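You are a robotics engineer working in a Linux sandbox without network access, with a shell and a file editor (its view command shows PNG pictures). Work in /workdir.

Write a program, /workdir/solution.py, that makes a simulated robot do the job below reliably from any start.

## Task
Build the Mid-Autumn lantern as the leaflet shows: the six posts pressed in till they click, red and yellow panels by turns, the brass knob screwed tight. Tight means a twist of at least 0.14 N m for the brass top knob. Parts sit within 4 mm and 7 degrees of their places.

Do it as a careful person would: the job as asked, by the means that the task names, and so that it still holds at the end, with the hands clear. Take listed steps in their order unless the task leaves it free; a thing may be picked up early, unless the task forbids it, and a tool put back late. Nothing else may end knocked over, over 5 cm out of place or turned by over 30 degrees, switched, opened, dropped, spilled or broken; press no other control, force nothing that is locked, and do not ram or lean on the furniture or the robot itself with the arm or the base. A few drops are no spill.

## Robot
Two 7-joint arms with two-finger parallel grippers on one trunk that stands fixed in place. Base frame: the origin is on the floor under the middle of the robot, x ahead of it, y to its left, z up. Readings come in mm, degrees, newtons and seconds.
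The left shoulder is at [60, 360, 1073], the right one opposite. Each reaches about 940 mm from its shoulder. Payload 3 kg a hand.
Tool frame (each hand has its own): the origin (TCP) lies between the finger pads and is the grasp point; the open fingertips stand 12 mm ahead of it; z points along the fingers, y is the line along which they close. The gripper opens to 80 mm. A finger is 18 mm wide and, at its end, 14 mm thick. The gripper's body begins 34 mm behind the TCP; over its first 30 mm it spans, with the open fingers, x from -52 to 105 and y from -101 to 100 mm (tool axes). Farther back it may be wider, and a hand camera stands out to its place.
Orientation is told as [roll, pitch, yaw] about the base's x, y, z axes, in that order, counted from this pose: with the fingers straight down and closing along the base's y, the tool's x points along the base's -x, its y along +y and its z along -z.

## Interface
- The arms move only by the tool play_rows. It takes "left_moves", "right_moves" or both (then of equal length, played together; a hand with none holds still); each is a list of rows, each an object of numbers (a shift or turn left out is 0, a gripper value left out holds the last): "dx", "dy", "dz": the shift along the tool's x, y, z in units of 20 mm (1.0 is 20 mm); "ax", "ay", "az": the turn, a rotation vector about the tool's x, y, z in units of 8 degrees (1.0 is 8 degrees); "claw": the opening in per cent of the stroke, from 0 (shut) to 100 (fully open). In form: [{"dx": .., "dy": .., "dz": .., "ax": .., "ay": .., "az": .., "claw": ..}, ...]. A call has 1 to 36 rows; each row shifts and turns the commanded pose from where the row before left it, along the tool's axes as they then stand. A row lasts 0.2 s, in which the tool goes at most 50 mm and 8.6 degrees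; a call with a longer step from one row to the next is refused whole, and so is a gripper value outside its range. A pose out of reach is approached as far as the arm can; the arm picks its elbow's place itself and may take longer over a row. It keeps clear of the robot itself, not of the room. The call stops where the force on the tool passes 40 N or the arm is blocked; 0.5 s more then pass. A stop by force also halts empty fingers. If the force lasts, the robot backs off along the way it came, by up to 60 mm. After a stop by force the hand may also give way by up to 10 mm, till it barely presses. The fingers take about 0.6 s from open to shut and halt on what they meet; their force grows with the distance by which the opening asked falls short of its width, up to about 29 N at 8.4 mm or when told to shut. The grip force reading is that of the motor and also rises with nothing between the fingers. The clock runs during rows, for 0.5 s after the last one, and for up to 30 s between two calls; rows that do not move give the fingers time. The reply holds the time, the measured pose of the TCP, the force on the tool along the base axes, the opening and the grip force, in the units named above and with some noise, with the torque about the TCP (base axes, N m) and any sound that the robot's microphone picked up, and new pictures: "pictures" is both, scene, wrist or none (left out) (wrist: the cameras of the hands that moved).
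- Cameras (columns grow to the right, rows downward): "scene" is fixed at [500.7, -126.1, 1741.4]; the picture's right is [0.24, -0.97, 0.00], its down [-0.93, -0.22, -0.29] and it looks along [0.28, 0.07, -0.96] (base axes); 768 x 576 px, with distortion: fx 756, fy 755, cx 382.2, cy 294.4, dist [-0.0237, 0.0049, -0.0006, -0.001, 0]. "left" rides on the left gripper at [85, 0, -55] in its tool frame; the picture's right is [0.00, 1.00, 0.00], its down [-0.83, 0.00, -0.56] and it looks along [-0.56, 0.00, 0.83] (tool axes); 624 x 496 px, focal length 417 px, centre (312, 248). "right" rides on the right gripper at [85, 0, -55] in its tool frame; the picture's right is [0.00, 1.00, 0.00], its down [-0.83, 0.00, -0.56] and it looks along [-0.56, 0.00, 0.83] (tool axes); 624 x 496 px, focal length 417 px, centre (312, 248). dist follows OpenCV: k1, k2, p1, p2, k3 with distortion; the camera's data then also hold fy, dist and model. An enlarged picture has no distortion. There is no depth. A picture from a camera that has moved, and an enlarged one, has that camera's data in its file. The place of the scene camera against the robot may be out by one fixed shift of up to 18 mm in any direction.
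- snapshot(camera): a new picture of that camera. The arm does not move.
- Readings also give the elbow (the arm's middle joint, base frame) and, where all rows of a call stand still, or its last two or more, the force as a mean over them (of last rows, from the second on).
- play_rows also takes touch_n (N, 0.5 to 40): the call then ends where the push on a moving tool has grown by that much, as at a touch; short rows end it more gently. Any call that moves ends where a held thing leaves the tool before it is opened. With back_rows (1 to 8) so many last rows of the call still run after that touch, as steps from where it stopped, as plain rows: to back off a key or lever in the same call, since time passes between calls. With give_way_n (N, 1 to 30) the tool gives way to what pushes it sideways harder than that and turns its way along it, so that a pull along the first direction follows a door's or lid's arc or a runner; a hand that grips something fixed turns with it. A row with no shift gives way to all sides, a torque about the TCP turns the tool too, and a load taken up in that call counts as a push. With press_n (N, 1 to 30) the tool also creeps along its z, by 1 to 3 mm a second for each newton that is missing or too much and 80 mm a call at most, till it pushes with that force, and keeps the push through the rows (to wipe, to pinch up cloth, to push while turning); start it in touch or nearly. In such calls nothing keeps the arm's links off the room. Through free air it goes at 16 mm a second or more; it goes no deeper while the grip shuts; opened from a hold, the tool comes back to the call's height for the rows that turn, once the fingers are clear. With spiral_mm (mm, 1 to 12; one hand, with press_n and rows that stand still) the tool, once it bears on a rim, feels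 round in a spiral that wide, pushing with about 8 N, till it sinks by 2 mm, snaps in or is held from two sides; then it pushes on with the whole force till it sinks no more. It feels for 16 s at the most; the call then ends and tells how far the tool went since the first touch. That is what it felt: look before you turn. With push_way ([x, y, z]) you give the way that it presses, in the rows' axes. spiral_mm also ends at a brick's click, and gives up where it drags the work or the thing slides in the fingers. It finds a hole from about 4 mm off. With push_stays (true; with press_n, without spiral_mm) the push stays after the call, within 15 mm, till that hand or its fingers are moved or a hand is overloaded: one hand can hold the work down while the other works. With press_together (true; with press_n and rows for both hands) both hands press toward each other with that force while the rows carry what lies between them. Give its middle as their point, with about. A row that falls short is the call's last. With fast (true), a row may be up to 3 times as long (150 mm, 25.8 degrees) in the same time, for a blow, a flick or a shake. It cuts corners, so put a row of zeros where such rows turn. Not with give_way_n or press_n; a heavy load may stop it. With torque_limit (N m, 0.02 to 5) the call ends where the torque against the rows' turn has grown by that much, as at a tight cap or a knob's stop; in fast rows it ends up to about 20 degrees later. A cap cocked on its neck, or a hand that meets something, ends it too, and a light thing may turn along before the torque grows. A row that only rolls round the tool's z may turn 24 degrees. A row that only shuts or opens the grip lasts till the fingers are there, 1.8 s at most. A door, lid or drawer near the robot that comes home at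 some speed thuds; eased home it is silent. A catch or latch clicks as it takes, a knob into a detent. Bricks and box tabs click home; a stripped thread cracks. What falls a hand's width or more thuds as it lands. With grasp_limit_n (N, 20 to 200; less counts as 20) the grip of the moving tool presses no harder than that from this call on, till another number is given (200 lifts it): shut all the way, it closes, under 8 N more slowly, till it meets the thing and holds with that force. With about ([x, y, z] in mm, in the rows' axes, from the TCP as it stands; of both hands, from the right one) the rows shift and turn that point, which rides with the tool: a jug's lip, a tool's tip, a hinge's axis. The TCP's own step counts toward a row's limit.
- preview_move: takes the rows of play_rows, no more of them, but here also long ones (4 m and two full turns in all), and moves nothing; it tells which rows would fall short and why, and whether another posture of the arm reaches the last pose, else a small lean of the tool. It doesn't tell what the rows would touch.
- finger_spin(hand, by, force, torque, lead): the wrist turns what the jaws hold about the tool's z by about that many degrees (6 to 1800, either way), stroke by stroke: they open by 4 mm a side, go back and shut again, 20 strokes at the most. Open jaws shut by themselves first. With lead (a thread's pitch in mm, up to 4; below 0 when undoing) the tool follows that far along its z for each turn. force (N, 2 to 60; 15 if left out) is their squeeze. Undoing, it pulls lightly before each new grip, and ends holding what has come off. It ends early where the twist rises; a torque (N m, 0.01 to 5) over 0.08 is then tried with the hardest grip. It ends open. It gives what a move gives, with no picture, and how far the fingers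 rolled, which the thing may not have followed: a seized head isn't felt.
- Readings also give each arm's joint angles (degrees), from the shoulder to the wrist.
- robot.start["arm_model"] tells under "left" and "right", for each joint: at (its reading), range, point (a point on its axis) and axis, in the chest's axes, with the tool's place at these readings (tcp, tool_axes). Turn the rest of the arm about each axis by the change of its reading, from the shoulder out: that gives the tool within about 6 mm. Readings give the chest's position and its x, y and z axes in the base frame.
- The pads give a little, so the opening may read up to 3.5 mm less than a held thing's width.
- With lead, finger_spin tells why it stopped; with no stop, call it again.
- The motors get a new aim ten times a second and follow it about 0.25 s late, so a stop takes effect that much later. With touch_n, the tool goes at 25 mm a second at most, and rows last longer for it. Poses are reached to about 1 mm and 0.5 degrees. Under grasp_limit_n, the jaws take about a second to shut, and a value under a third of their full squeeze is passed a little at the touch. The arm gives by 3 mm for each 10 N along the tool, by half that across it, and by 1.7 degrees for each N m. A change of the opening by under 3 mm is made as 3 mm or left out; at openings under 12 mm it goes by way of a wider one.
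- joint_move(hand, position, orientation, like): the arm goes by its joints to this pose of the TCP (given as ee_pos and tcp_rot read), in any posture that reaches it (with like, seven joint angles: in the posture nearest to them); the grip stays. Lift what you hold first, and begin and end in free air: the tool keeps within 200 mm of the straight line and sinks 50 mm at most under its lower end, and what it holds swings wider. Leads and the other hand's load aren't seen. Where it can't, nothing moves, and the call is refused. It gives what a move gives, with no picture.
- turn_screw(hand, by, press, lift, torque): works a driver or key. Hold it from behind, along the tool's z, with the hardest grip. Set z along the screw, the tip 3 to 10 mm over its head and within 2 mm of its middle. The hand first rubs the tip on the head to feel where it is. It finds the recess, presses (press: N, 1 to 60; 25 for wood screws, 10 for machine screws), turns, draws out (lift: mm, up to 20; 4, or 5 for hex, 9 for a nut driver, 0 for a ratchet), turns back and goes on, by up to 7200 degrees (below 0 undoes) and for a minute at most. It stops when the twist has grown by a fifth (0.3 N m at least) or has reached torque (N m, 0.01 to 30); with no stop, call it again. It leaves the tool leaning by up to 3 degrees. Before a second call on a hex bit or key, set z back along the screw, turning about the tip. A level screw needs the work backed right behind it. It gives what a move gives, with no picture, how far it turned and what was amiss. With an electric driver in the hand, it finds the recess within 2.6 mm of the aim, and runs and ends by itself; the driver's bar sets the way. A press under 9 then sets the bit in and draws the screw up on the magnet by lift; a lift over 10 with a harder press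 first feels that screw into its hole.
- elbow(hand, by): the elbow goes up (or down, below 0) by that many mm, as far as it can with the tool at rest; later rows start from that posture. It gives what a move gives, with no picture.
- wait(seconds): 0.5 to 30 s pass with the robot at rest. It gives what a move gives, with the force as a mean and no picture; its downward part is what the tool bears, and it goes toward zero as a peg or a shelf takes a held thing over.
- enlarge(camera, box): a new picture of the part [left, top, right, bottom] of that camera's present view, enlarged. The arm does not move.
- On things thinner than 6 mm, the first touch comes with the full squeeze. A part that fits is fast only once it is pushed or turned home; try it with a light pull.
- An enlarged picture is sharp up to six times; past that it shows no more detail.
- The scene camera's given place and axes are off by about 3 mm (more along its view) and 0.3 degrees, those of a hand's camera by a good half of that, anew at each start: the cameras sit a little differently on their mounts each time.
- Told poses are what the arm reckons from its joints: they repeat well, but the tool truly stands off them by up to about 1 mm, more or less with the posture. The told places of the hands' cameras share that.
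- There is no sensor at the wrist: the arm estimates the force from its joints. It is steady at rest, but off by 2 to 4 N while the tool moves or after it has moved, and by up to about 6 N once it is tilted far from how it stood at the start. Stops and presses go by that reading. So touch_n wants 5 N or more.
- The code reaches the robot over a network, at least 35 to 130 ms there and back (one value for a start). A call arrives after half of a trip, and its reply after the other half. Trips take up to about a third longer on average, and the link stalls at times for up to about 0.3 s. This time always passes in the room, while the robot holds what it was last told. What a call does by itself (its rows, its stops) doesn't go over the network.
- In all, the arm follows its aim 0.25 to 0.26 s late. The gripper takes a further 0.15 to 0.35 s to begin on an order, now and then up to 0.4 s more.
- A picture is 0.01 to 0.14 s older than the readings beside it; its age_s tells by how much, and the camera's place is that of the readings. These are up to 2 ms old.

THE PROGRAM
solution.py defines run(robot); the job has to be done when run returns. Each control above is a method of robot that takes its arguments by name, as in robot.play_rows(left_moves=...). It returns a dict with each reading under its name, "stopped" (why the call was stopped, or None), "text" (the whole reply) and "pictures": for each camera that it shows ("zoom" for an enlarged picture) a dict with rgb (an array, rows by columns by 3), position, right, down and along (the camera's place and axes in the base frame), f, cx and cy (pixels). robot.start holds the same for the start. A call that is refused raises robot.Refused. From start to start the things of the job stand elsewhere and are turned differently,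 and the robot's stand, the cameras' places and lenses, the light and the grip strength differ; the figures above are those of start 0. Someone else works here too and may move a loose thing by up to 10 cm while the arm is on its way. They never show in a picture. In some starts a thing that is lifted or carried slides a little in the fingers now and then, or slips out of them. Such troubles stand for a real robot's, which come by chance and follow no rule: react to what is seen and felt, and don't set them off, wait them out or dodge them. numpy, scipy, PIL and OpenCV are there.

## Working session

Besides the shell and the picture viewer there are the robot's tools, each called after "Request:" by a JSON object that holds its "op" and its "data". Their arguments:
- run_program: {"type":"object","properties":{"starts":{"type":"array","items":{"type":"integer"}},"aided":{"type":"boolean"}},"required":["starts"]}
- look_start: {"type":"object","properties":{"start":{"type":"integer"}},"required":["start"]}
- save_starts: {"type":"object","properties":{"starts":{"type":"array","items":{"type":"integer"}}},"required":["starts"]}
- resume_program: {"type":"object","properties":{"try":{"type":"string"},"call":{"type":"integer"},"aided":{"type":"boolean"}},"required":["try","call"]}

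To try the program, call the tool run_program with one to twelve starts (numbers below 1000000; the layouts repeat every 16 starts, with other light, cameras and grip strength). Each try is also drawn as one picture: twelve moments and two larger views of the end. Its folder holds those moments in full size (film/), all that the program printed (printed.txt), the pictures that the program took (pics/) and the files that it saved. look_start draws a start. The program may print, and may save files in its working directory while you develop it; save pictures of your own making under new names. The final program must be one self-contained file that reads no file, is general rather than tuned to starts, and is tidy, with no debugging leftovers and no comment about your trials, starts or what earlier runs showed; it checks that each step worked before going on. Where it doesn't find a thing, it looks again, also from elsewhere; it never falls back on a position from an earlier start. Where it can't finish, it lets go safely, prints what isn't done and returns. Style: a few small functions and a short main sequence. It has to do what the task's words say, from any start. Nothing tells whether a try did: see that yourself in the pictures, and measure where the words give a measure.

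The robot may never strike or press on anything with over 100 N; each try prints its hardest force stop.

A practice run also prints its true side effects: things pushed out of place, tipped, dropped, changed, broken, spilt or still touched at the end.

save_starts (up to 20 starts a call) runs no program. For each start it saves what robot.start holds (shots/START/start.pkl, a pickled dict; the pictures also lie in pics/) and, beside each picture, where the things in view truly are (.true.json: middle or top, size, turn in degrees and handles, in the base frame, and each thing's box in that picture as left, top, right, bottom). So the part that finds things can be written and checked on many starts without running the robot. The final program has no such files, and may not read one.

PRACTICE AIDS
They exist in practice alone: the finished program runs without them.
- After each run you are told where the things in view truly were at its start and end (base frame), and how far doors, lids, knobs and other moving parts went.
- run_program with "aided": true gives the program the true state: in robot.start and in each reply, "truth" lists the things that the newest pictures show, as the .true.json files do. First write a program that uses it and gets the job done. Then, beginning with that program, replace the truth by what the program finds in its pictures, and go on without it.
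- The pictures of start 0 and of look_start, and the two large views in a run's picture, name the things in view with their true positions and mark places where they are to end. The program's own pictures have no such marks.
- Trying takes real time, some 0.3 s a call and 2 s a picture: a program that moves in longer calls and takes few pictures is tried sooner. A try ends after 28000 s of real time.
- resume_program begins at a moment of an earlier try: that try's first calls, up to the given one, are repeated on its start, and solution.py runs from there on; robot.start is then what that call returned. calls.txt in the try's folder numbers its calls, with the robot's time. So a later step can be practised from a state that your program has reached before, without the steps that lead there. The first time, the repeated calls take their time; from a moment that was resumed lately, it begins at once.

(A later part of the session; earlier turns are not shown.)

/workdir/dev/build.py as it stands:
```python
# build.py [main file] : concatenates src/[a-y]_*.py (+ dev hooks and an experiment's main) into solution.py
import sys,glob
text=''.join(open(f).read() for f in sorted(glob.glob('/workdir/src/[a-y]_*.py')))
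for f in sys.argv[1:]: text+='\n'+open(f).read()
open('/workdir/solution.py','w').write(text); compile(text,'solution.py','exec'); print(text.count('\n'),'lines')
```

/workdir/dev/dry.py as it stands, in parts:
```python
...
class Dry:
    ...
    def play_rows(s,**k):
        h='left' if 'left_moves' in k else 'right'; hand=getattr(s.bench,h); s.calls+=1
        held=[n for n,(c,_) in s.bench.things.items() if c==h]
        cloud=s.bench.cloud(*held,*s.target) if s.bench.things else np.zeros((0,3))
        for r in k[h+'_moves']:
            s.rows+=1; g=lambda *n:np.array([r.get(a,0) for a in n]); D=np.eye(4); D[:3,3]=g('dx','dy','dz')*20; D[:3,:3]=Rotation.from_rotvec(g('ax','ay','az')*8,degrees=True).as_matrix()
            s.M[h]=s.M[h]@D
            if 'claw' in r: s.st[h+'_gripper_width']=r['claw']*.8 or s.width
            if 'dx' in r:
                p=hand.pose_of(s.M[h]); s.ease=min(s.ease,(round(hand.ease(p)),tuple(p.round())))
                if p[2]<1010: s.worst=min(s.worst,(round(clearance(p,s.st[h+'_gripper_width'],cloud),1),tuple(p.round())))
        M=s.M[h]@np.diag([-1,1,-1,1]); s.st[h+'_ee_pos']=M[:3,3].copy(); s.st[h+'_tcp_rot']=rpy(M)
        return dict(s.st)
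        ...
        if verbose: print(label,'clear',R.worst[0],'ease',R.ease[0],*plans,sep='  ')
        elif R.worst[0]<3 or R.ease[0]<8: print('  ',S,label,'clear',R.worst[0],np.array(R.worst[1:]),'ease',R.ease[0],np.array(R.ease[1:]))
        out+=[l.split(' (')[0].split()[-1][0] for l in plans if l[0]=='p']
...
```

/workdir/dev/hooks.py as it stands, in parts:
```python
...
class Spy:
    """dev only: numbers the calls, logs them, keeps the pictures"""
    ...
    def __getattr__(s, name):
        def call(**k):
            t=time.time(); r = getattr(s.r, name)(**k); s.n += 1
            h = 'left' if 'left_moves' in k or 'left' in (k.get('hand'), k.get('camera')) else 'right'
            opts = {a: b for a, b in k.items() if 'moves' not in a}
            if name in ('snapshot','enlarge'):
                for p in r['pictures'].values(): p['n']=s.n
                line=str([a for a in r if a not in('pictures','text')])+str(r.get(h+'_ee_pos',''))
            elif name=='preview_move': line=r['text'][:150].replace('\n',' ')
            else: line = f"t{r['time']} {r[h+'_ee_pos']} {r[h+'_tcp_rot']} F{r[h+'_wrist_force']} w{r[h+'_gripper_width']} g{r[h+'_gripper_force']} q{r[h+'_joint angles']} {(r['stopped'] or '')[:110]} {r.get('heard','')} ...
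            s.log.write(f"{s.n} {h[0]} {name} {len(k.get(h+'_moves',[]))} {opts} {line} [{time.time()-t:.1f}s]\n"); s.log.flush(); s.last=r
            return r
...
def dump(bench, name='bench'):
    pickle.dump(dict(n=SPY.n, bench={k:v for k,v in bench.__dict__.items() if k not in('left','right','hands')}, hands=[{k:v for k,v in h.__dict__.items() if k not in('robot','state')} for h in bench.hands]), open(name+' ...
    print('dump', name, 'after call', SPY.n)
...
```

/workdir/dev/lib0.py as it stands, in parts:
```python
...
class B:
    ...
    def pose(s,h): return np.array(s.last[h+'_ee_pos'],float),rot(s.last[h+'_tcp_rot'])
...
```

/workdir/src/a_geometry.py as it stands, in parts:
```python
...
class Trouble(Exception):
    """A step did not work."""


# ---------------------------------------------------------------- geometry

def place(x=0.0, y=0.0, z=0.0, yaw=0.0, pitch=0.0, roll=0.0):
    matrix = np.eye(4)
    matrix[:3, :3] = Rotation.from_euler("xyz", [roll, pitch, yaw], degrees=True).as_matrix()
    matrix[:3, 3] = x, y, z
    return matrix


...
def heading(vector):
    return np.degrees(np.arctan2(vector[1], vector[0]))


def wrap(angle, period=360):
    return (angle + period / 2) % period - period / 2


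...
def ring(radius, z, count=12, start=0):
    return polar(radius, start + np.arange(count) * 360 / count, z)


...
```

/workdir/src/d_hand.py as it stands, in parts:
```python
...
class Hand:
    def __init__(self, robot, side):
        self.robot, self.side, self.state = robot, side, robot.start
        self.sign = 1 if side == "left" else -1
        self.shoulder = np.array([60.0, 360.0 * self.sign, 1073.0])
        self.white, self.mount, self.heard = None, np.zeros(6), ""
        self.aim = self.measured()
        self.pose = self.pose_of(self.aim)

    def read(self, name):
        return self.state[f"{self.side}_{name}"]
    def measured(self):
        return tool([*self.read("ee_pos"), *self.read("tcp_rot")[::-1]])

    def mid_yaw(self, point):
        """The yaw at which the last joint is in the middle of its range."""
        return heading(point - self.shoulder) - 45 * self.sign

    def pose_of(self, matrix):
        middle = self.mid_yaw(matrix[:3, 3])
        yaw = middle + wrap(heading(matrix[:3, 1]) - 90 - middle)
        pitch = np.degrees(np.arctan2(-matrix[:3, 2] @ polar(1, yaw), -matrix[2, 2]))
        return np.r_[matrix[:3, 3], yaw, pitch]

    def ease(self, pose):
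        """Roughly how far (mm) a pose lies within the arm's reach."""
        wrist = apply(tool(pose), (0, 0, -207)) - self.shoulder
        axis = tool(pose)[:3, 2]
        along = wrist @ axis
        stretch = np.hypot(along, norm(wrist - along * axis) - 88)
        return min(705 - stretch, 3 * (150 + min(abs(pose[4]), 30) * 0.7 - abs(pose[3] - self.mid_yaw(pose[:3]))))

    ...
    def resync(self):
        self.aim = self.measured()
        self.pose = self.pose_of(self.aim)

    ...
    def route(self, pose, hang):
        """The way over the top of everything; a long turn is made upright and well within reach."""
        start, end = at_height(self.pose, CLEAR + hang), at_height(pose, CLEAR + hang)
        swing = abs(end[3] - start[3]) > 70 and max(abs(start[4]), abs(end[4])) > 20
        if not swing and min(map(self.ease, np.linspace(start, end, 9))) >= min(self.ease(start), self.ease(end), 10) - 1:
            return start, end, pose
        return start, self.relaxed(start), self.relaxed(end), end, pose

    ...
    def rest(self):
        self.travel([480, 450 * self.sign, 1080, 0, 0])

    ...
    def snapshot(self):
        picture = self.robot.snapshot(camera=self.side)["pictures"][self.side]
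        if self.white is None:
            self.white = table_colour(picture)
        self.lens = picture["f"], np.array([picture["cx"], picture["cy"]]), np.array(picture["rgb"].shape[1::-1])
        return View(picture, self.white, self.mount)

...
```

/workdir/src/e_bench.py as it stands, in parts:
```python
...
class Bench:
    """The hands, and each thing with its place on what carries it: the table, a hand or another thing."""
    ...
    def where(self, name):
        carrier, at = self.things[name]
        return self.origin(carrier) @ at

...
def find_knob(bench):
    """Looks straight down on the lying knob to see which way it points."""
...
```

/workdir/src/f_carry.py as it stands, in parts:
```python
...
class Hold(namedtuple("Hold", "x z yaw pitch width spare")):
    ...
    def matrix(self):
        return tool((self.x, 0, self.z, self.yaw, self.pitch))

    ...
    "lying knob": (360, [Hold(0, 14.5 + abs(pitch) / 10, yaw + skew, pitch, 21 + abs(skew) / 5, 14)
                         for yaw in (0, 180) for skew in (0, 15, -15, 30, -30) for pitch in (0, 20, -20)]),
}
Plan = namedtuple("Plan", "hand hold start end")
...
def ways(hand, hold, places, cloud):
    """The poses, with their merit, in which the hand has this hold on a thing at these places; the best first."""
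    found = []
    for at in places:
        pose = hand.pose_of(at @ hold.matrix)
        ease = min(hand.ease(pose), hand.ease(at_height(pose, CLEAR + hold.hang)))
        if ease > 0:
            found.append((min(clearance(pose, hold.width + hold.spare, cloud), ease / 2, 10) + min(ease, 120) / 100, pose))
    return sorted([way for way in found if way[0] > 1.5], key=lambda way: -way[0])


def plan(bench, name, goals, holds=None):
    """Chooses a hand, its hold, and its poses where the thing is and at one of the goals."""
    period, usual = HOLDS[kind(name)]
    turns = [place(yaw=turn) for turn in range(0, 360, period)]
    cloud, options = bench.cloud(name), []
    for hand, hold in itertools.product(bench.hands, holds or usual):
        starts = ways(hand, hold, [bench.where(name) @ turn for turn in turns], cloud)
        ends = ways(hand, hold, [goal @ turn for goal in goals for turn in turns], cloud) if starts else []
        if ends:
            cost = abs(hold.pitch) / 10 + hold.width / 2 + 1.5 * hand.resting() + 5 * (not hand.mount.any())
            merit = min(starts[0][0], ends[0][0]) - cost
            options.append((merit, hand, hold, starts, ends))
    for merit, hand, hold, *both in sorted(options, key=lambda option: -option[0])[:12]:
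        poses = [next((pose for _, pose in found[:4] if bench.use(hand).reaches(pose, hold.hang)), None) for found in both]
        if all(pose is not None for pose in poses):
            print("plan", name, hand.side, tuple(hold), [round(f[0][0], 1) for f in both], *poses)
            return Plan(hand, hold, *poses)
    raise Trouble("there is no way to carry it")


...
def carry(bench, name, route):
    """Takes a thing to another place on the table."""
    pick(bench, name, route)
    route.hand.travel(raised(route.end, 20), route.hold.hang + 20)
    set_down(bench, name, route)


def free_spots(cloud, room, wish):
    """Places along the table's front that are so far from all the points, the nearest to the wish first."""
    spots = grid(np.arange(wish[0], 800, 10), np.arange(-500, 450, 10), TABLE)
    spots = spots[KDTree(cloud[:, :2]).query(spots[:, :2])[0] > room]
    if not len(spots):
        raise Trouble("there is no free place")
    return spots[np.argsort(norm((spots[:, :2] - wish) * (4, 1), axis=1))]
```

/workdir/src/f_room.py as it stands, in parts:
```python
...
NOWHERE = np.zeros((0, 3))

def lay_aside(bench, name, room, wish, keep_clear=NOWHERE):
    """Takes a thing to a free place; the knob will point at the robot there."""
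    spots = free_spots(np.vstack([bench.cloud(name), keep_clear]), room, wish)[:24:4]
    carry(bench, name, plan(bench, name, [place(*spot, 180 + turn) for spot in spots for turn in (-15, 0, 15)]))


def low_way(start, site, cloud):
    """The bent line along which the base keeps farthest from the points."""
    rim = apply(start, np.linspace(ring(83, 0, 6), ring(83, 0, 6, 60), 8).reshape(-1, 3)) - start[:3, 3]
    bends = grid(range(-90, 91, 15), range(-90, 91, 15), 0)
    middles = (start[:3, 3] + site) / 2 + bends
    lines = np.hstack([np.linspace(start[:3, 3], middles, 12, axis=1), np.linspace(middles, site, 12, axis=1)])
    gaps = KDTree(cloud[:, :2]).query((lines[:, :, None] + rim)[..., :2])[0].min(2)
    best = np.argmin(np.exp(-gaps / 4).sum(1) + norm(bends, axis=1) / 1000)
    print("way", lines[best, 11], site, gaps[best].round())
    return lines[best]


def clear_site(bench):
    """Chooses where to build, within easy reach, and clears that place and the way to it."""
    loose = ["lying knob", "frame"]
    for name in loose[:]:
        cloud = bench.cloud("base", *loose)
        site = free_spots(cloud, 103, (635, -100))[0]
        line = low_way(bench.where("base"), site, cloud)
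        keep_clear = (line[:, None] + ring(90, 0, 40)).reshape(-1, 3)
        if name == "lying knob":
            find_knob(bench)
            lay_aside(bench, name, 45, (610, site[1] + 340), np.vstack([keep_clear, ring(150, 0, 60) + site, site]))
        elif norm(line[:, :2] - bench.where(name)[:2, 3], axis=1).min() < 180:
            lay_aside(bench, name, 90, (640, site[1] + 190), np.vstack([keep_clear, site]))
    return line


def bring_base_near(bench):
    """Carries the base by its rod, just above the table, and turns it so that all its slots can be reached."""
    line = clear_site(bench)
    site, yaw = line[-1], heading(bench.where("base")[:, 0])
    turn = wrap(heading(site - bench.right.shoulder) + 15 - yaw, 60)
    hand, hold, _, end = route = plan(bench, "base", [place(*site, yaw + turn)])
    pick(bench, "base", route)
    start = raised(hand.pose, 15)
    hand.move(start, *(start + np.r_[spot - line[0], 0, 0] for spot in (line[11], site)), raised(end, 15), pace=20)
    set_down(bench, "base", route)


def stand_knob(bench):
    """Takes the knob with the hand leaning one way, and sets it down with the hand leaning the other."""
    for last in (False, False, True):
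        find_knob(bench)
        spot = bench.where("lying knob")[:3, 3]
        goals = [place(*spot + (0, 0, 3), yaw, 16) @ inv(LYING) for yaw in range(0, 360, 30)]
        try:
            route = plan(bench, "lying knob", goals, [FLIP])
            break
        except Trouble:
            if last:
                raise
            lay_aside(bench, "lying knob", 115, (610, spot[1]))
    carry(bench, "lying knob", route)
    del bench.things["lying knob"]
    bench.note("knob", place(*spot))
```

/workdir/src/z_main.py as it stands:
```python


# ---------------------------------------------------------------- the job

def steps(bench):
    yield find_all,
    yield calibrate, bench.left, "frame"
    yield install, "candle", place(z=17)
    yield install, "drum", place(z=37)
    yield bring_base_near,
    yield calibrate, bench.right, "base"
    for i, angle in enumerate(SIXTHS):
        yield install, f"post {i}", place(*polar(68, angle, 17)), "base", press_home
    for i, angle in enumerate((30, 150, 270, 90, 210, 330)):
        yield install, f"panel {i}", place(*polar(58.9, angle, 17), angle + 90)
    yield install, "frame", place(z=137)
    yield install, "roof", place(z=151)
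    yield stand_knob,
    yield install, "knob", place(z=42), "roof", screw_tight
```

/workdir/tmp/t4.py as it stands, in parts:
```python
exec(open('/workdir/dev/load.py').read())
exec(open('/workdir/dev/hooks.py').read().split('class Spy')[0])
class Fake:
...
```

```bash
cd /workdir && python - <<'EOF'
p='/workdir/src/d_hand.py'; s=open(p).read()
s=s.replace('''        self.aim = self.measured()
        self.pose = self.pose_of(self.aim)

    def read''','''        self.pose = np.zeros(5)
        self.resync()

    def read''')
s=s.replace('''    def pose_of(self, matrix):
        middle = self.mid_yaw(matrix[:3, 3])
        yaw = middle + wrap(heading(matrix[:3, 1]) - 90 - middle)
''','''    def pose_of(self, matrix, afresh=False):
        """The pose with the yaw nearest to the present one, or, afresh, to the middle of the range."""
        near = self.mid_yaw(matrix[:3, 3]) if afresh else self.pose[3]
        yaw = near + wrap(heading(matrix[:3, 1]) - 90 - near)
''')
s=s.replace("150 + min(abs(pose[4]), 30) * 0.7","150 + min(abs(pose[4]), 30) * 1.3")
open(p,'w').write(s)
p='/workdir/src/f_carry.py'; s=open(p).read()
s=s.replace("        pose = hand.pose_of(at @ hold.matrix)\n        ease","        pose = hand.pose_of(at @ hold.matrix, afresh=True)\n        ease")
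s=s.replace("for pitch in (0, 20, -20)]),\n}","for pitch in (0, 20, -20, 40, -40)]),\n}")
open(p,'w').write(s)
p='/workdir/src/f_room.py'; s=open(p).read()
a=s.index('def clear_site'); b=s.index('def bring_base_near')
s=s[:a]+'''def clear_site(bench):
    """Chooses where to build, within easy reach, and clears that place and the way to it."""
    cloud = bench.cloud("base", "frame", "lying knob")
    site = free_spots(cloud, 103, (635, -100))[0]
    line = low_way(bench.where("base"), site, cloud)
    keep_clear = np.vstack([line, (line[:, None] + ring(90, 0, 40)).reshape(-1, 3)])
    if norm(line - bench.where("frame")[:3, 3], axis=1).min() < 180:
        lay_aside(bench, "frame", 90, (630, site[1] + 180), keep_clear)
    if norm(site - bench.where("lying knob")[:3, 3]) < 250:
        find_knob(bench)
        lay_aside(bench, "lying knob", 45, (610, site[1] + 320), keep_clear)
    return line


'''+s[b:]
open(p,'w').write(s)
p='/workdir/dev/dry.py'; s=open(p).read()
s=s.replace("p=hand.pose_of(s.M[h]); s.ease","p=hand.pose_of(s.M[h],True); s.ease").replace("R.worst[0]<3 or R.ease[0]<8","R.worst[0]<2.7 or R.ease[0]<8")
open(p,'w').write(s)
EOF
cat > dev/dryall.sh <<'EOF'
cd /workdir; export OMP_NUM_THREADS=1 OPENBLAS_NUM_THREADS=1
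timeout 550 python dev/dry.py 0 1 2 3 4 5 6 7 > tmp/dry_a.txt 2>&1 &
timeout 550 python dev/dry.py 8 9 10 11 12 13 14 15 > tmp/dry_b.txt 2>&1; wait; cat tmp/dry_a.txt tmp/dry_b.txt | cut -c1-220
EOF
bash dev/dryall.sh
```

```text
0 TROUBLE bring_base_near  there is no way to carry it 
way [714.7   39.05 720.  ] [635.  30. 720.] [14. 24. 34. 44. 46. 40. 36. 33. 31. 30. 30. 30. 30. 34. 39. 39. 34. 29. 25. 22. 22. 22. 23. 23.]
plan frame left (34, 13.5, 0, 0, 6.2, 14) [11.2, 11.2] [ 624.41   59.59  733.5  -151.9     0.  ] [ 605.96  195.96  733.5  -135.      0.  ]
picked frame 6.2
knob [653.1 -28.7] 1.3 1.0

0 base [824.4 -41.9] ll rows 429 calls 50 3 s
1 base [635. -50.] lllllrrrrrrrrrrrrrlll rows 2593 calls 360 18 s
   2 install post 0 base clear 1.7 [[ 868. -223.  943.  -20.  -30.]] ease 38 [[ 684.    7. 1056.  -61.  -30.]]
2 base [635. -40.] lllllrrrrrrrrrrrrrlll rows 2454 calls 358 16 s
3 base [ 635. -100.] lllllrrrrrrrrrrrrrlll rows 2433 calls 356 20 s
4 base [635.   0.] lllllrrrrrrrrrrrrrlll rows 2506 calls 356 18 s
5 base [635. -10.] lllllrrrrrrrrrrrrrlll rows 2378 calls 357 22 s
   6 stand_knob  clear 2.3 [[ 606.  191.  736. -195.   46.]] ease 45 [[ 573.  230.  967. -194.    0.]]
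6 base [ 635. -100.] rrllrrrrrrrrrrrrrrllll rows 2530 calls 365 17 s
7 base [ 635. -100.] llllrrrrrrrrrrrrrrlll rows 2441 calls 353 11 s
8 TROUBLE stand_knob  there is no way to carry it 
knob [660. 360.] -165.00000000000003 1.0
plan lying knob left (0, 18.5, 30, 40, 27.0, 14) [5.4, 11.2] [ 660.   360.   738.5 -135.    40. ] [ 610.   310.   738.5 -165.    40. ]
picked lying knob 27.0
knob [610. 310.] 165.00000000000003 1.0
plan lying knob left (0, 14.5, 180, 0, 21.0, 14) [11.2, 11.2] [610.  310.  734.5 -15.    0. ] [610.  310.  734.5 -15.    0. ]
picked lying knob 21.0
knob [610. 310.] 165.0 1.0

8 base [635.   0.] lllllrrrrrrrrrrrrll rows 2471 calls 350 25 s
9 base [635. -40.] lllllrrrrrrrrrrrrrlll rows 2395 calls 356 23 s
10 base [635. -90.] lllllrrrrrrrrrrrrrlll rows 2462 calls 357 21 s
11 base [ 635. -100.] lllllrrrrrrrrrrrrrlll rows 2556 calls 359 24 s
12 TROUBLE bring_base_near  there is no way to carry it 
way [714.65  10.3  720.  ] [635.   0. 720.] [32. 39. 46. 54. 61. 61. 61. 61. 62. 62. 62. 62. 62. 60. 56. 51. 47. 42. 38. 34. 30. 25. 22. 20.]
plan frame left (34, 13.5, 0, 0, 6.2, 14) [11.2, 11.2] [655.29 152.41 733.5   24.7    0.  ] [ 605.96  165.96  733.5  -135.      0.  ]
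picked frame 6.2
knob [697.5 -91.9] -19.300000000000033 1.0

12 base [794.3  20.6] ll rows 480 calls 52 2 s
13 TROUBLE stand_knob  there is no way to carry it 
knob [610. 330.] -165.0 1.0
plan lying knob left (0, 16.5, 30, 20, 27.0, 14) [11.2, 11.2] [ 610.   330.   736.5 -135.    20. ] [ 610.   300.   736.5 -165.    20. ]
picked lying knob 27.0
knob [610. 300.] 165.00000000000003 1.0
plan lying knob left (0, 14.5, 180, 0, 21.0, 14) [11.2, 11.2] [610.  300.  734.5 -15.    0. ] [610.  300.  734.5 -15.    0. ]
picked lying knob 21.0
knob [610. 300.] 165.0 1.0

13 base [635.  10.] lllllrrrrrrrrrrrrll rows 2496 calls 352 22 s
   14 install candle clear 5.6 [[ 800. -136.  841. -212.   45.]] ease 7 [[ 800. -136.  841. -212.   45.]]
14 base [ 635. -100.] llllrrrrrrrrrrrrrrllll rows 2651 calls 365 15 s
15 base [635. -50.] llllrrrrrrrrrrrrrlll rows 2395 calls 347 14 s
```

```bash
cd /workdir && python - <<'EOF'
p='/workdir/src/a_geometry.py'; s=open(p).read()
s=s.replace('''    """A step did not work."""
''','''    """A step did not work."""


class NoWay(Trouble):
    """There is no room or reach for a move; nothing has been touched."""
''')
open(p,'w').write(s)
p='/workdir/src/f_carry.py'; s=open(p).read()
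s=s.replace('raise Trouble("there is no way','raise NoWay("there is no way').replace('raise Trouble("there is no free','raise NoWay("there is no free')
open(p,'w').write(s)
p='/workdir/src/f_room.py'; s=open(p).read()
a=s.index('def lay_aside'); b=s.index('def low_way')
s=s[:a]+'''def lay_aside(bench, name, room, wish, keep_clear=NOWHERE, yaws=range(0, 180, 30)):
    """Takes a thing to a free place near the wished one."""
    spots = free_spots(np.vstack([bench.cloud(name), keep_clear]), room, wish)[:16:4]
    if name == "lying knob":
        find_knob(bench)
    carry(bench, name, plan(bench, name, [place(*spot, yaw + 150) for spot in spots for yaw in yaws]))


'''+s[b:]
s=s.replace('''        find_knob(bench)
        lay_aside(bench, "lying knob", 45, (610, site[1] + 320), keep_clear)
''','''        aside = 45, (610, site[1] + 300), keep_clear
        try:
            lay_aside(bench, "lying knob", *aside)
        except NoWay:  # then one hand passes it to the other
            lay_aside(bench, "lying knob", 45, site[:2])
            lay_aside(bench, "lying knob", *aside)
''')
s=s.replace('''        except Trouble:
            if last:
                raise
            lay_aside(bench, "lying knob", 115, (610, spot[1]))''','''        except NoWay:
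            if last:
                raise
            lay_aside(bench, "lying knob", 140, (610, spot[1]), yaws=[180])''')
s=s.replace("yaws=range(0, 180, 30)","yaws=range(150, 330, 30)").replace("place(*spot, yaw + 150)","place(*spot, yaw)")
open(p,'w').write(s)
EOF
bash dev/dryall.sh
```

```text
0 base [635.  30.] lllllrrrrrrrrrrrrlllll rows 2565 calls 369 23 s
1 base [635. -50.] lllllrrrrrrrrrrrrrlll rows 2608 calls 360 18 s
   2 install post 0 base clear 1.7 [[ 868. -223.  943.  -20.  -30.]] ease 38 [[ 684.    7. 1056.  -61.  -30.]]
2 base [635. -40.] lllllrrrrrrrrrrrrrlll rows 2450 calls 358 16 s
3 base [ 635. -100.] lllllrrrrrrrrrrrrrlll rows 2424 calls 356 21 s
4 base [635.   0.] lllllrrrrrrrrrrrrllll rows 2462 calls 355 16 s
5 base [635. -10.] lllllrrrrrrrrrrrrrlll rows 2370 calls 356 17 s
6 base [ 635. -100.] rrllrrrrrrrrrrrrrrlll rows 2447 calls 355 16 s
7 base [ 635. -100.] llllrrrrrrrrrrrrrrlll rows 2428 calls 353 17 s
8 base [635.   0.] lllllrrrrrrrrrrrrlllll rows 2596 calls 369 24 s
9 base [635. -40.] lllllrrrrrrrrrrrrrlll rows 2385 calls 356 23 s
10 base [635. -90.] lllllrrrrrrrrrrrrrlll rows 2451 calls 357 22 s
11 base [ 635. -100.] lllllrrrrrrrrrrrrrlll rows 2547 calls 359 22 s
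12 base [635.   0.] lllrllrrrrrrrrrrrrrlll rows 2616 calls 371 21 s
13 base [635.  10.] lllllrrrrrrrrrrrrllll rows 2492 calls 359 18 s
   14 install candle clear 5.6 [[ 800. -136.  841. -212.   45.]] ease 7 [[ 800. -136.  841. -212.   45.]]
14 base [ 635. -100.] llllrrrrrrrrrrrrrrllll rows 2657 calls 366 17 s
15 base [635. -50.] llllrrrrrrrrrrrrrlll rows 2395 calls 347 16 s
```

```bash
cd /workdir && python - <<'EOF'
p='/workdir/dev/hooks.py'; s=open(p).read()
s=s.replace("""            s.log.write(f"{s.n} {h[0]}""","""            if r.get('truth') and name in ('snapshot','enlarge'):
                with open('truth.txt','a') as f: f.write(f"{s.n} {r['truth']}\\n")
            s.log.write(f"{s.n} {h[0]}""")
open(p,'w').write(s)
EOF
cat > dev/x9.py <<'EOF'
def run(robot):
    bench=Bench(Spy(robot)); t0=time.time()
    for i,(step,*args) in enumerate(steps(bench)):
        print('==',i,step.__name__,*[a for a in args if isinstance(a,str)],'call',SPY.n,'t',max(h.state['time'] for h in bench.hands),'real',round(time.time()-t0))
        pickle.dump(dict(n=SPY.n, bench={k:v for k,v in bench.__dict__.items() if k not in('left','right','hands')}, hands=[{k:v for k,v in h.__dict__.items() if k not in('robot','state')} for h in bench.hands]), open(f's{i}.pkl','wb'))
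        try: step(bench,*args)
        except Trouble as e:
            print('TROUBLE',e,'call',SPY.n)
            for c in ('scene','left','right'): SPY.snapshot(camera=c)
            return
    for h in bench.hands: h.rest()
EOF
python dev/build.py dev/hooks.py src/z_main.py dev/x9.py
```

```text
1020 lines
```

Request:
{"op": "run_program", "data": {"starts": [17,19,21,26], "aided": true}}

```text
start 17: the program ran to its end; ended at 227 s after 113 calls; force stops 0; side effects: none; picture: runs/025_start17/film.png
truly, at the start (base frame, mm): lantern base middle [814.0, -40.0, 822.0], turned -92.0 degrees; red silk panel middle [684.0, -170.0, 790.0], turned 6.0 degrees; yellow silk panel middle [696.0, -281.0, 790.0], turned 6.0 degrees; red silk panel middle [688.0, -205.0, 790.0], turned 6.0 degrees; shadow drum middle [609.0, 240.0, 759.0], turned 25.0 degrees; yellow silk panel middle [700.0, -319.0, 790.0], turned 6.0 degrees; red silk panel middle [692.0, -243.0, 790.0], turned 6.0 degrees; yellow silk panel middle [704.0, -359.0, 790.0], turned 6.0 degrees; green lantern roof middle [805.0, 195.0, 741.0], turned -90.0 degrees; electric candle middle [686.0, 281.0, 762.0], turned 160.0 degrees; six-sided top frame middle [632.0, 75.0, 727.0], turned -88.0 degrees; bamboo post middle [851.0, -194.0, 797.0], turned -4.0 degrees; bamboo post middle [848.0, -236.0, 797.0], turned -4.0 degrees; bamboo post middle [844.0, -277.0, 797.0], turned -4.0 degrees; bamboo post middle [841.0, -319.0, 797.0], turned -4.0 degrees; bamboo post middle [838.0, -361.0, 797.0], turned -4.0 degrees
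truly, at the end (base frame, mm): lantern base middle [813.0, -41.0, 822.0], turned -92.0 degrees; red silk panel middle [684.0, -170.0, 790.0], turned 6.0 degrees; yellow silk panel middle [696.0, -281.0, 790.0], turned 6.0 degrees; red silk panel middle [688.0, -205.0, 790.0], turned 6.0 degrees; shadow drum middle [813.0, -41.0, 797.0], turned 127.0 degrees; yellow silk panel middle [700.0, -319.0, 790.0], turned 6.0 degrees; red silk panel middle [692.0, -243.0, 790.0], turned 6.0 degrees; yellow silk panel middle [704.0, -359.0, 790.0], turned 6.0 degrees; green lantern roof middle [805.0, 195.0, 741.0], turned -90.0 degrees; electric candle middle [813.0, -41.0, 778.0], turned -137.0 degrees; six-sided top frame middle [630.0, 141.0, 727.0], turned -90.0 degrees; bamboo post middle [851.0, -194.0, 797.0], turned -4.0 degrees; bamboo post middle [848.0, -236.0, 797.0], turned -4.0 degrees; bamboo post middle [844.0, -277.0, 797.0], turned -4.0 degrees; bamboo post middle [841.0, -319.0, 797.0], turned -4.0 degrees; bamboo post middle [838.0, -361.0, 797.0], turned -4.0 degrees
== 0 find_all call 0 t 0.0 real 0
base [810.7 -41.9] 0.9581028627066409
frame [628.8  73.1] 0.999352241606022
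roof [805.  189.4] 0.8857782187582065
drum [606.3 236.3] 0.9550870402329634
candle [686.3 281.3] 0.879660489552381
post rack [ 839.4 -302.5] 0.9448440045752637
panel rack [ 690.6 -263.2] 0.7750797742546602
== 1 calibrate frame call 14 t 21.6 real 45
left mount [-0.    0.03  2.93 -0.05  0.01 -0.18] 0.9322916666666666 [632.35  73.93 720.16] 32.020031736526
== 2 install candle call 22 t 41.4 real 77
plan candle left (0, 79, 0, 45, 16, 20) [11.2, 8.6] [686.3 281.3 799.   90.   45. ] [ 810.7  -41.9  841.  -196.2   45. ]
picked candle 15.8
   in hand [ 2.15  0.12 -2.31] 0.7049180327868853
   steer 18 [-1.1  -0.57]
   steer 12 [0.48 0.76]
   steer 7 [ 0.3  -0.34]
   steer 2.5 [-0.3  -0.11]
   short 0.008743757165234456 [0.6, 2.9, -1.0]
   sits [0.55 0.12 0.  ] 0.8333333333333334
== 3 install drum call 48 t 98.5 real 200
plan drum left (0, 84, 0, 45, 15, 20) [11.2, 8.6] [606.3 236.3 804.   60.   45. ] [ 813.38  -41.2   846.   -197.1    45.  ]
picked drum 15.1
   in hand [ 2.2  -0.33  2.48] 0.9534883720930233
   steer 18 [-1.38 -0.85]
   steer 12 [-0.15 -0.78]
   steer 7 [-0.03  0.19]
   steer 2.5 [-0.02  0.51]
   short 83.15552195081989 [1.5, 0.1, 0.0]
   in hand [ 3.92 -0.47  2.78] 1.0
   steer 18 [-0.2  -0.12]
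   steer 12 [-0.17 -0.54]
   steer 7 [0.03 0.16]
   steer 2.5 [-0.15  0.41]
   short 0.38353039435139635 [0.9, 0.5, -0.9]
   sits [ 0.78 -0.22  0.  ] 0.725
== 4 bring_base_near call 86 t 169.3 real 355
way [723.78 -31.07 720.  ] [635. -50. 720.] [14. 22. 30. 38. 46. 52. 49. 45. 42. 39. 35. 33. 33. 30. 29. 28. 28. 27. 26. 25. 25. 24. 23. 24.]
plan frame left (34, 13.5, 0, 0, 6.2, 14) [11.2, 11.2] [ 603.52   55.9   733.66 -147.98    0.  ] [ 600.56  123.    733.5  -150.      0.  ]
picked frame 7.0
knob [ 603.1 -147.5] 6.6 1.0
plan lying knob left (0, 16.5, 0, -20, 21.0, 14) [10.7, 11.2] [ 603.1 -147.5  736.5    6.6  -20. ] [ 610.   260.   736.5 -180.   -20. ]
picked lying knob 20.9
TROUBLE the left arm did not get there: stopped in row 5 (left hand): the held thing left the tool; the commanded pose is now the measured one call 110

start 19: the program ran to its end; ended at 841 s after 528 calls; force stops 0; side effects: lan frame is still touched; picture: runs/025_start19/film.png
truly, at the start (base frame, mm): lantern base middle [817.0, -45.0, 822.0], turned -87.0 degrees; red silk panel middle [727.0, -219.0, 790.0], turned -19.0 degrees; yellow silk panel middle [690.0, -325.0, 790.0], turned -19.0 degrees; red silk panel middle [715.0, -253.0, 790.0], turned -19.0 degrees; shadow drum middle [672.0, 384.0, 759.0], turned 96.0 degrees; yellow silk panel middle [678.0, -361.0, 790.0], turned -19.0 degrees; red silk panel middle [703.0, -289.0, 790.0], turned -19.0 degrees; yellow silk panel middle [665.0, -399.0, 790.0], turned -19.0 degrees; green lantern roof middle [805.0, 195.0, 741.0], turned -90.0 degrees; electric candle middle [596.0, 238.0, 762.0], turned -6.0 degrees; six-sided top frame middle [640.0, 90.0, 727.0], turned -80.0 degrees; bamboo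 post middle [863.0, -194.0, 797.0], turned -14.0 degrees; bamboo post middle [853.0, -235.0, 797.0], turned -14.0 degrees; bamboo post middle [842.0, -275.0, 797.0], turned -14.0 degrees; bamboo post middle [832.0, -316.0, 797.0], turned -14.0 degrees; bamboo post middle [822.0, -357.0, 797.0], turned -14.0 degrees
truly, at the end (base frame, mm): lantern base middle [633.0, -101.0, 822.0], turned -81.0 degrees; red silk panel middle [655.0, -42.0, 794.0], turned -21.0 degrees; yellow silk panel middle [593.0, -52.0, 794.0], turned 39.0 degrees; red silk panel middle [668.0, -143.0, 794.0], turned 39.0 degrees; shadow drum middle [633.0, -101.0, 797.0], turned 75.0 degrees; yellow silk panel middle [613.0, -153.0, 794.0], turned -21.0 degrees; red silk panel middle [578.0, -110.0, 794.0], turned -81.0 degrees; yellow silk panel middle [694.0, -91.0, 794.0], turned 99.0 degrees; green lantern roof middle [805.0, 195.0, 741.0], turned -90.0 degrees; six-sided top frame middle [632.0, -94.0, 927.0], turned -17.0 degrees; bamboo post middle [685.0, -58.0, 802.0], turned -66.0 degrees; bamboo post middle [622.0, -34.0, 802.0], turned 39.0 degrees; bamboo post middle [569.0, -77.0, 802.0], turned 9.0 degrees; bamboo post middle [580.0, -144.0, 802.0], turned -5.0 degrees; bamboo post middle [644.0, -168.0, 802.0], turned -6.0 degrees; bamboo post middle [696.0, -125.0, 802.0], turned -6.0 degrees
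.5  -0.23  0.21] 1.0
   steer 18 [-0.16 -0.13]
   steer 12 [ 0.15 -0.38]
   steer 7 [-0.57  0.47]
   steer 2.5 [0.8  0.25]
   short -0.8020895075735552 [1.4, 0.7, -1.3]
   sits [0.04 1.73 0.  ] 0.95
== 16 install panel 4 call 398 t 662.1 real 1484
plan panel 4 right (12, 117.5, 0, 25, 3.2, 8) [11.2, 6.4] [ 663.62 -354.88  849.5   160.8    25.  ] [ 600.34 -152.17  853.79  159.27   25.  ]
picked panel 4 3.4
   in hand [-1.11 -0.49  1.93] 1.0
   steer 18 [-0.23  0.1 ]
   steer 12 [0.09 0.13]
   steer 7 [-0.19  0.  ]
   steer 2.5 [-0.07 -0.03]
   short 0.742306888995472 [3.5, -1.8, 1.6]
   sits [ 0.06 -7.65  0.  ] 0.975
== 17 install panel 5 call 423 t 696.9 real 1572
plan panel 5 right (9.5, 117.5, 0, 30, 3.2, 8) [11.2, 7.3] [ 653.49 -391.59  849.5   160.8    30.  ] [ 691.95 -100.75  853.79  -80.7    30.  ]
picked panel 5 3.4
   in hand [ 0.31 -1.6  -0.14] 0.6296296296296297
   steer 18 [0.81 0.45]
   steer 12 [0.17 0.25]
   steer 7 [0.18 0.34]
   steer 2.5 [ 0.02 -0.03]
   short -0.14247723713742744 [0.7, -0.1, -0.3]
   sits [ 0.1   7.65 -0.  ] 1.0
== 18 install frame call 448 t 738.0 real 1686
plan frame right (34, 13.5, 0, 0, 6.2, 14) [10.7, 11.0] [600.56  83.   733.5  210.     0.  ] [627.13 -67.55 870.49  99.3   -0.  ]
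picked frame 6.9
   in hand [-4.02 -0.14  4.57] 0.8440366972477065
   steer 18 [ 0.12 -0.61]
   steer 12 [ 0.03 -0.49]
   steer 7 [-0.    0.53]
   steer 2.5 [-0.41  0.2 ]
   short 53.872395083543665 [2.8, 0.1, 1.0]
   in hand [-10.45   4.87   6.56] 0.057692307692307696
   steer 18 [ 0.2  -0.69]
   steer 12 [-0.    0.56]
   steer 7 [0.1  0.54]
   steer 2.5 [-0.64 -0.25]
   short 53.77239508354364 [3.1, -1.4, 0.3]
   in hand [-9.8   4.15  7.23] 0.10784313725490197
   steer 18 [ 0.19 -0.41]
   steer 12 [ 0.42 -0.25]
   steer 7 [0.27 0.08]
   steer 2.5 [0.09 0.21]
   short 54.372395083543665 [3.2, 0.1, 0.0]
   in hand [-11.09   3.92   8.55] 0.09615384615384616
   steer 18 [ 0.76 -0.08]
   steer 12 [-0.36 -0.16]
   steer 7 [-0.36 -0.16]
   steer 2.5 [-0.54 -0.03]
   short 53.872395083543665 [2.6, -0.8, -1.5]
   in hand [-9.03  4.46  6.85] 0.11538461538461539
   steer 18 [ 0.63 -0.92]
   steer 12 [-0.18  0.95]
   steer 7 [ 0.12 -0.32]
   steer 2.5 [-0.16 -0.17]
   short 54.27239508354364 [3.1, -0.7, -1.0]
   in hand [-5.32 -5.76  3.67] 0.09523809523809523
   steer 18 [ 0.95 -0.56]
   steer 12 [-0.36  0.06]
   steer 7 [-0.12  0.32]
   steer 2.5 [-0.22  0.34]
   short 54.27239508354364 [2.7, 0.3, 0.7]
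TROUBLE it does not go into its place call 525

start 21: the program ran to its end; ended at 932 s after 569 calls; force stops 0; side effects: none; picture: runs/025_start21/film.png
truly, at the start (base frame, mm): lantern base middle [802.0, 35.0, 822.0], turned -86.0 degrees; red silk panel middle [636.0, -138.0, 790.0], turned 0.0 degrees; yellow silk panel middle [635.0, -250.0, 790.0], turned 0.0 degrees; red silk panel middle [635.0, -174.0, 790.0], turned 0.0 degrees; shadow drum middle [747.0, 374.0, 759.0], turned -13.0 degrees; yellow silk panel middle [635.0, -288.0, 790.0], turned 0.0 degrees; red silk panel middle [635.0, -212.0, 790.0], turned 0.0 degrees; yellow silk panel middle [635.0, -328.0, 790.0], turned 0.0 degrees; green lantern roof middle [805.0, 245.0, 741.0], turned -90.0 degrees; electric candle middle [632.0, 411.0, 762.0], turned -35.0 degrees; six-sided top frame middle [635.0, 139.0, 727.0], turned 92.0 degrees; bamboo post middle [750.0, -140.0, 797.0], turned 30.0 degrees; bamboo post middle [771.0, -176.0, 797.0], turned 30.0 degrees; bamboo post middle [792.0, -212.0, 797.0], turned 30.0 degrees; bamboo post middle [813.0, -249.0, 797.0], turned 30.0 degrees; bamboo post middle [834.0, -285.0, 797.0], turned 30.0 degrees
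truly, at the end (base frame, mm): lantern base middle [634.0, -10.0, 822.0], turned -73.0 degrees; red silk panel middle [648.0, 50.0, 794.0], turned 167.0 degrees; yellow silk panel middle [590.0, 30.0, 794.0], turned 47.0 degrees; green lantern roof middle [633.0, -10.0, 891.0], turned 78.0 degrees; bamboo post middle [567.0, 5.0, 802.0], turned 107.0 degrees; bamboo post middle [614.0, 55.0, 802.0], turned 122.0 degrees; brass top knob middle [612.0, 218.0, 736.0], turned -169.0 degrees; black plug middle [721.0, 516.0, 726.0], turned -90.0 degrees; black lead middle [632.0, 562.0, 723.0]; black plug middle [720.0, 608.0, 725.0], turned -90.0 degrees; toffee middle [612.0, -490.0, 728.0], turned -90.0 degrees; yellow plug middle [723.0, 667.0, 726.0], turned -90.0 degrees; sweets tray leaflet middle [984.0, 350.0, 853.0], turned 90.0 degrees; nougat middle [696.0, -490.0, 728.0], turned -90.0 degrees; panel rack middle [635.0, -233.0, 736.0], turned -90.0 degrees
4 -326.05  849.5   179.3    25.  ] [693.59  -4.93 853.76 -73.03  25.  ]
picked panel 5 3.4
   in hand [ 0.8  -0.55 -0.08] 1.0
   steer 18 [-0.67 -0.36]
   steer 12 [0.59 0.37]
   steer 7 [-0.11 -0.57]
   steer 2.5 [0.5 0.4]
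   short 0.2844198605428119 [1.5, 2.3, 3.8]
   sits [0.18 7.32 0.  ] 1.0
== 18 install frame call 435 t 733.6 real 1687
plan frame right (34, 13.5, 0, 0, 6.2, 14) [10.3, 11.0] [600.56 163.   733.5  210.     0.  ] [600.79  -2.84 870.46 167.01  -0.  ]
picked frame 7.0
   in hand [-4.8   0.1   5.79] 0.780952380952381
   steer 18 [0.57 0.49]
   steer 12 [-0.5  -0.68]
   steer 7 [ 0.48 -0.04]
   short 13.003378535059142 [0.0, 0.4, 0.9]
   in hand [-5.37 -0.03  7.17] 0.7238095238095238
   steer 18 [0.19 0.09]
   steer 12 [0.51 0.06]
   steer 7 [-0.55  0.64]
   short 13.319703306239944 [1.1, 2.7, 0.8]
   in hand [-5.45  0.39  8.15] 0.7115384615384616
   steer 18 [-0.22  0.41]
   steer 12 [ 0.32 -0.59]
   steer 7 [-0.51 -0.58]
   short 14.281020149394635 [0.7, 2.7, 0.8]
   in hand [-5.32  0.    8.07] 0.6990291262135923
   steer 18 [ 0.15 -0.01]
   steer 12 [0.44 0.05]
   steer 7 [-0.09  0.14]
   short 12.212154961565261 [2.4, 1.4, 2.9]
   in hand [-5.23  0.12  8.34] 0.6699029126213593
   steer 18 [-1.07  0.21]
   steer 12 [-0.02 -0.36]
   steer 7 [ 0.07 -0.24]
   short 13.261977777222 [0.3, 1.1, 1.8]
   in hand [-1.19  0.14  3.7 ] 0.7115384615384616
   steer 18 [-0.76  0.38]
   steer 12 [ 1.   -0.14]
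   steer 7 [-0.6   0.11]
   steer 2.5 [-0.26 -0.02]
   short 0.6678886831920181 [0.4, 0.7, 0.4]
   sits [ 0.15 -0.16  0.  ] 0.7317073170731707
== 19 install roof call 518 t 844.1 real 1979
plan roof left (0, 43.0, 0, 0, 25, 20) [10.2, 11.0] [808.8 246.3 763.    0.    0. ] [ 634.51  -10.71  913.96 -193.03   -0.  ]
picked roof 25.4
   in hand [-1.24 -0.28 -0.01] 0.8627450980392157
   steer 18 [-1.58  0.4 ]
   steer 12 [-0.11 -0.18]
   steer 7 [0.29 0.74]
   steer 2.5 [-0.24 -0.52]
   short -0.07224566377954034 [2.3, -0.4, -1.0]
   sits [-0.18 -0.11  0.  ] 0.6451612903225806
== 20 stand_knob call 544 t 890.2 real 2076
knob [609.4 304.4] -151.79999999999998 1.0
plan lying knob left (4, 16.5, 0, 46, 21, 14) [11.2, 11.2] [ 605.87  302.51  736.5  -151.8    46.  ] [607.83 304.4  737.49   0.   -28.  ]
picked lying knob 20.9
== 21 install knob roof call 558 t 922.0 real 2146
plan knob left (0, 16, 0, 0, 21, 16) [11.2, 7.9] [609.4 304.4 736.    0.    0. ] [ 634.51  -10.71  928.96 -163.03   -0.  ]
picked knob 0.0
TROUBLE it is not between the fingers call 566

start 26: the program ran to its end; ended at 159 s after 87 calls; force stops 0; side effects: none; picture: runs/025_start26/film.png
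truly, at the start (base frame, mm): lantern base middle [822.0, -39.0, 822.0], turned -91.0 degrees; red silk panel middle [649.0, -221.0, 790.0], turned 18.0 degrees; yellow silk panel middle [684.0, -327.0, 790.0], turned 18.0 degrees; red silk panel middle [660.0, -255.0, 790.0], turned 18.0 degrees; shadow drum middle [714.0, 381.0, 759.0], turned -73.0 degrees; yellow silk panel middle [695.0, -363.0, 790.0], turned 18.0 degrees; red silk panel middle [672.0, -291.0, 790.0], turned 18.0 degrees; yellow silk panel middle [708.0, -401.0, 790.0], turned 18.0 degrees; green lantern roof middle [805.0, 195.0, 741.0], turned -90.0 degrees; electric candle middle [624.0, 165.0, 762.0], turned 69.0 degrees; six-sided top frame middle [643.0, 35.0, 727.0], turned -82.0 degrees; bamboo post middle [822.0, -179.0, 797.0], turned 2.0 degrees; bamboo post middle [823.0, -221.0, 797.0], turned 2.0 degrees; bamboo post middle [824.0, -263.0, 797.0], turned 2.0 degrees; bamboo post middle [825.0, -305.0, 797.0], turned 2.0 degrees; bamboo post middle [826.0, -347.0, 797.0], turned 2.0 degrees
truly, at the end (base frame, mm): lantern base middle [822.0, -39.0, 822.0], turned -91.0 degrees; red silk panel middle [649.0, -221.0, 790.0], turned 18.0 degrees; yellow silk panel middle [684.0, -327.0, 790.0], turned 18.0 degrees; red silk panel middle [660.0, -255.0, 790.0], turned 18.0 degrees; shadow drum middle [822.0, -40.0, 797.0], turned -87.0 degrees; yellow silk panel middle [695.0, -363.0, 790.0], turned 18.0 degrees; red silk panel middle [672.0, -291.0, 790.0], turned 18.0 degrees; yellow silk panel middle [708.0, -401.0, 790.0], turned 18.0 degrees; green lantern roof middle [805.0, 195.0, 741.0], turned -90.0 degrees; electric candle middle [822.0, -39.0, 778.0], turned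 164.0 degrees; six-sided top frame middle [621.0, 15.0, 727.0], turned -81.0 degrees; bamboo post middle [822.0, -179.0, 797.0], turned 2.0 degrees; bamboo post middle [823.0, -221.0, 797.0], turned 2.0 degrees; bamboo post middle [824.0, -263.0, 797.0], turned 2.0 degrees; bamboo post middle [825.0, -305.0, 797.0], turned 2.0 degrees; bamboo post middle [826.0, -347.0, 797.0], turned 2.0 degrees
== 0 find_all call 0 t 0.0 real 0
base [822.5 -39.4] 0.9751563596135289
frame [641.3  32.5] 0.9986725479665429
roof [803.8 197.5] 0.8919145172717524
drum [715.6 380. ] 0.912893138544212
candle [624.3 165.6] 0.8474771056888772
post rack [ 825.6 -286.2] 0.9449380313123142
panel rack [ 678.1 -310.6] 0.760534408852942
== 1 calibrate frame call 14 t 22.4 real 45
left mount [ 0.91  0.03 -0.86 -0.01 -0.03 -0.03] 0.9097222222222222 [643.58  34.75 719.96] 38.46292495859988
== 2 install candle call 22 t 42.6 real 75
plan candle left (0, 79, 0, 45, 16, 20) [11.2, 8.5] [624.3 165.6 799.   60.   45. ] [ 822.5  -39.4  841.  -196.2   45. ]
picked candle 16.3
   in hand [-0.13 -0.89  1.03] 0.7666666666666667
   steer 18 [0.43 0.54]
   steer 12 [ 0.36 -0.31]
   steer 7 [0.03 0.21]
   steer 2.5 [-0.05  0.5 ]
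   short -0.2677049924335506 [-2.2, -1.1, 1.6]
   sits [-0.19 -0.47  0.  ] 0.6296296296296297
== 3 install drum call 50 t 103.0 real 201
plan drum left (0, 84, 0, 45, 15, 20) [11.2, 8.5] [ 715.6  380.   804.  -180.    45. ] [ 822.33  -39.1   846.   -195.69   45.  ]
picked drum 14.1
   in hand [ 0.27 -0.58  1.58] 1.0
   steer 18 [-1.51 -0.57]
   steer 12 [ 0.35 -0.15]
   steer 7 [ 0.69 -0.26]
   steer 2.5 [-0.47 -0.17]
   short -0.2216687729126079 [-1.2, -1.7, 1.3]
   sits [0.42 0.25 0.  ] 1.0
== 4 bring_base_near call 75 t 143.9 real 291
way [728.65 -64.6  720.  ] [635. -90. 720.] [17. 25. 33. 31. 31. 34. 36. 38. 40. 42. 44. 46. 46. 49. 51. 45. 39. 33. 30. 29. 29. 30. 30. 31.]
plan frame left (34, 13.5, 0, 0, 6.2, 14) [11.2, 11.2] [ 616.96   13.6   733.46 -141.54    0.  ] [ 600.56   83.    733.5  -150.      0.  ]
picked frame 7.0
TROUBLE the left arm did not get there: stopped in row 5 (left hand): the held thing left the tool; the commanded pose is now the measured one call 84
```

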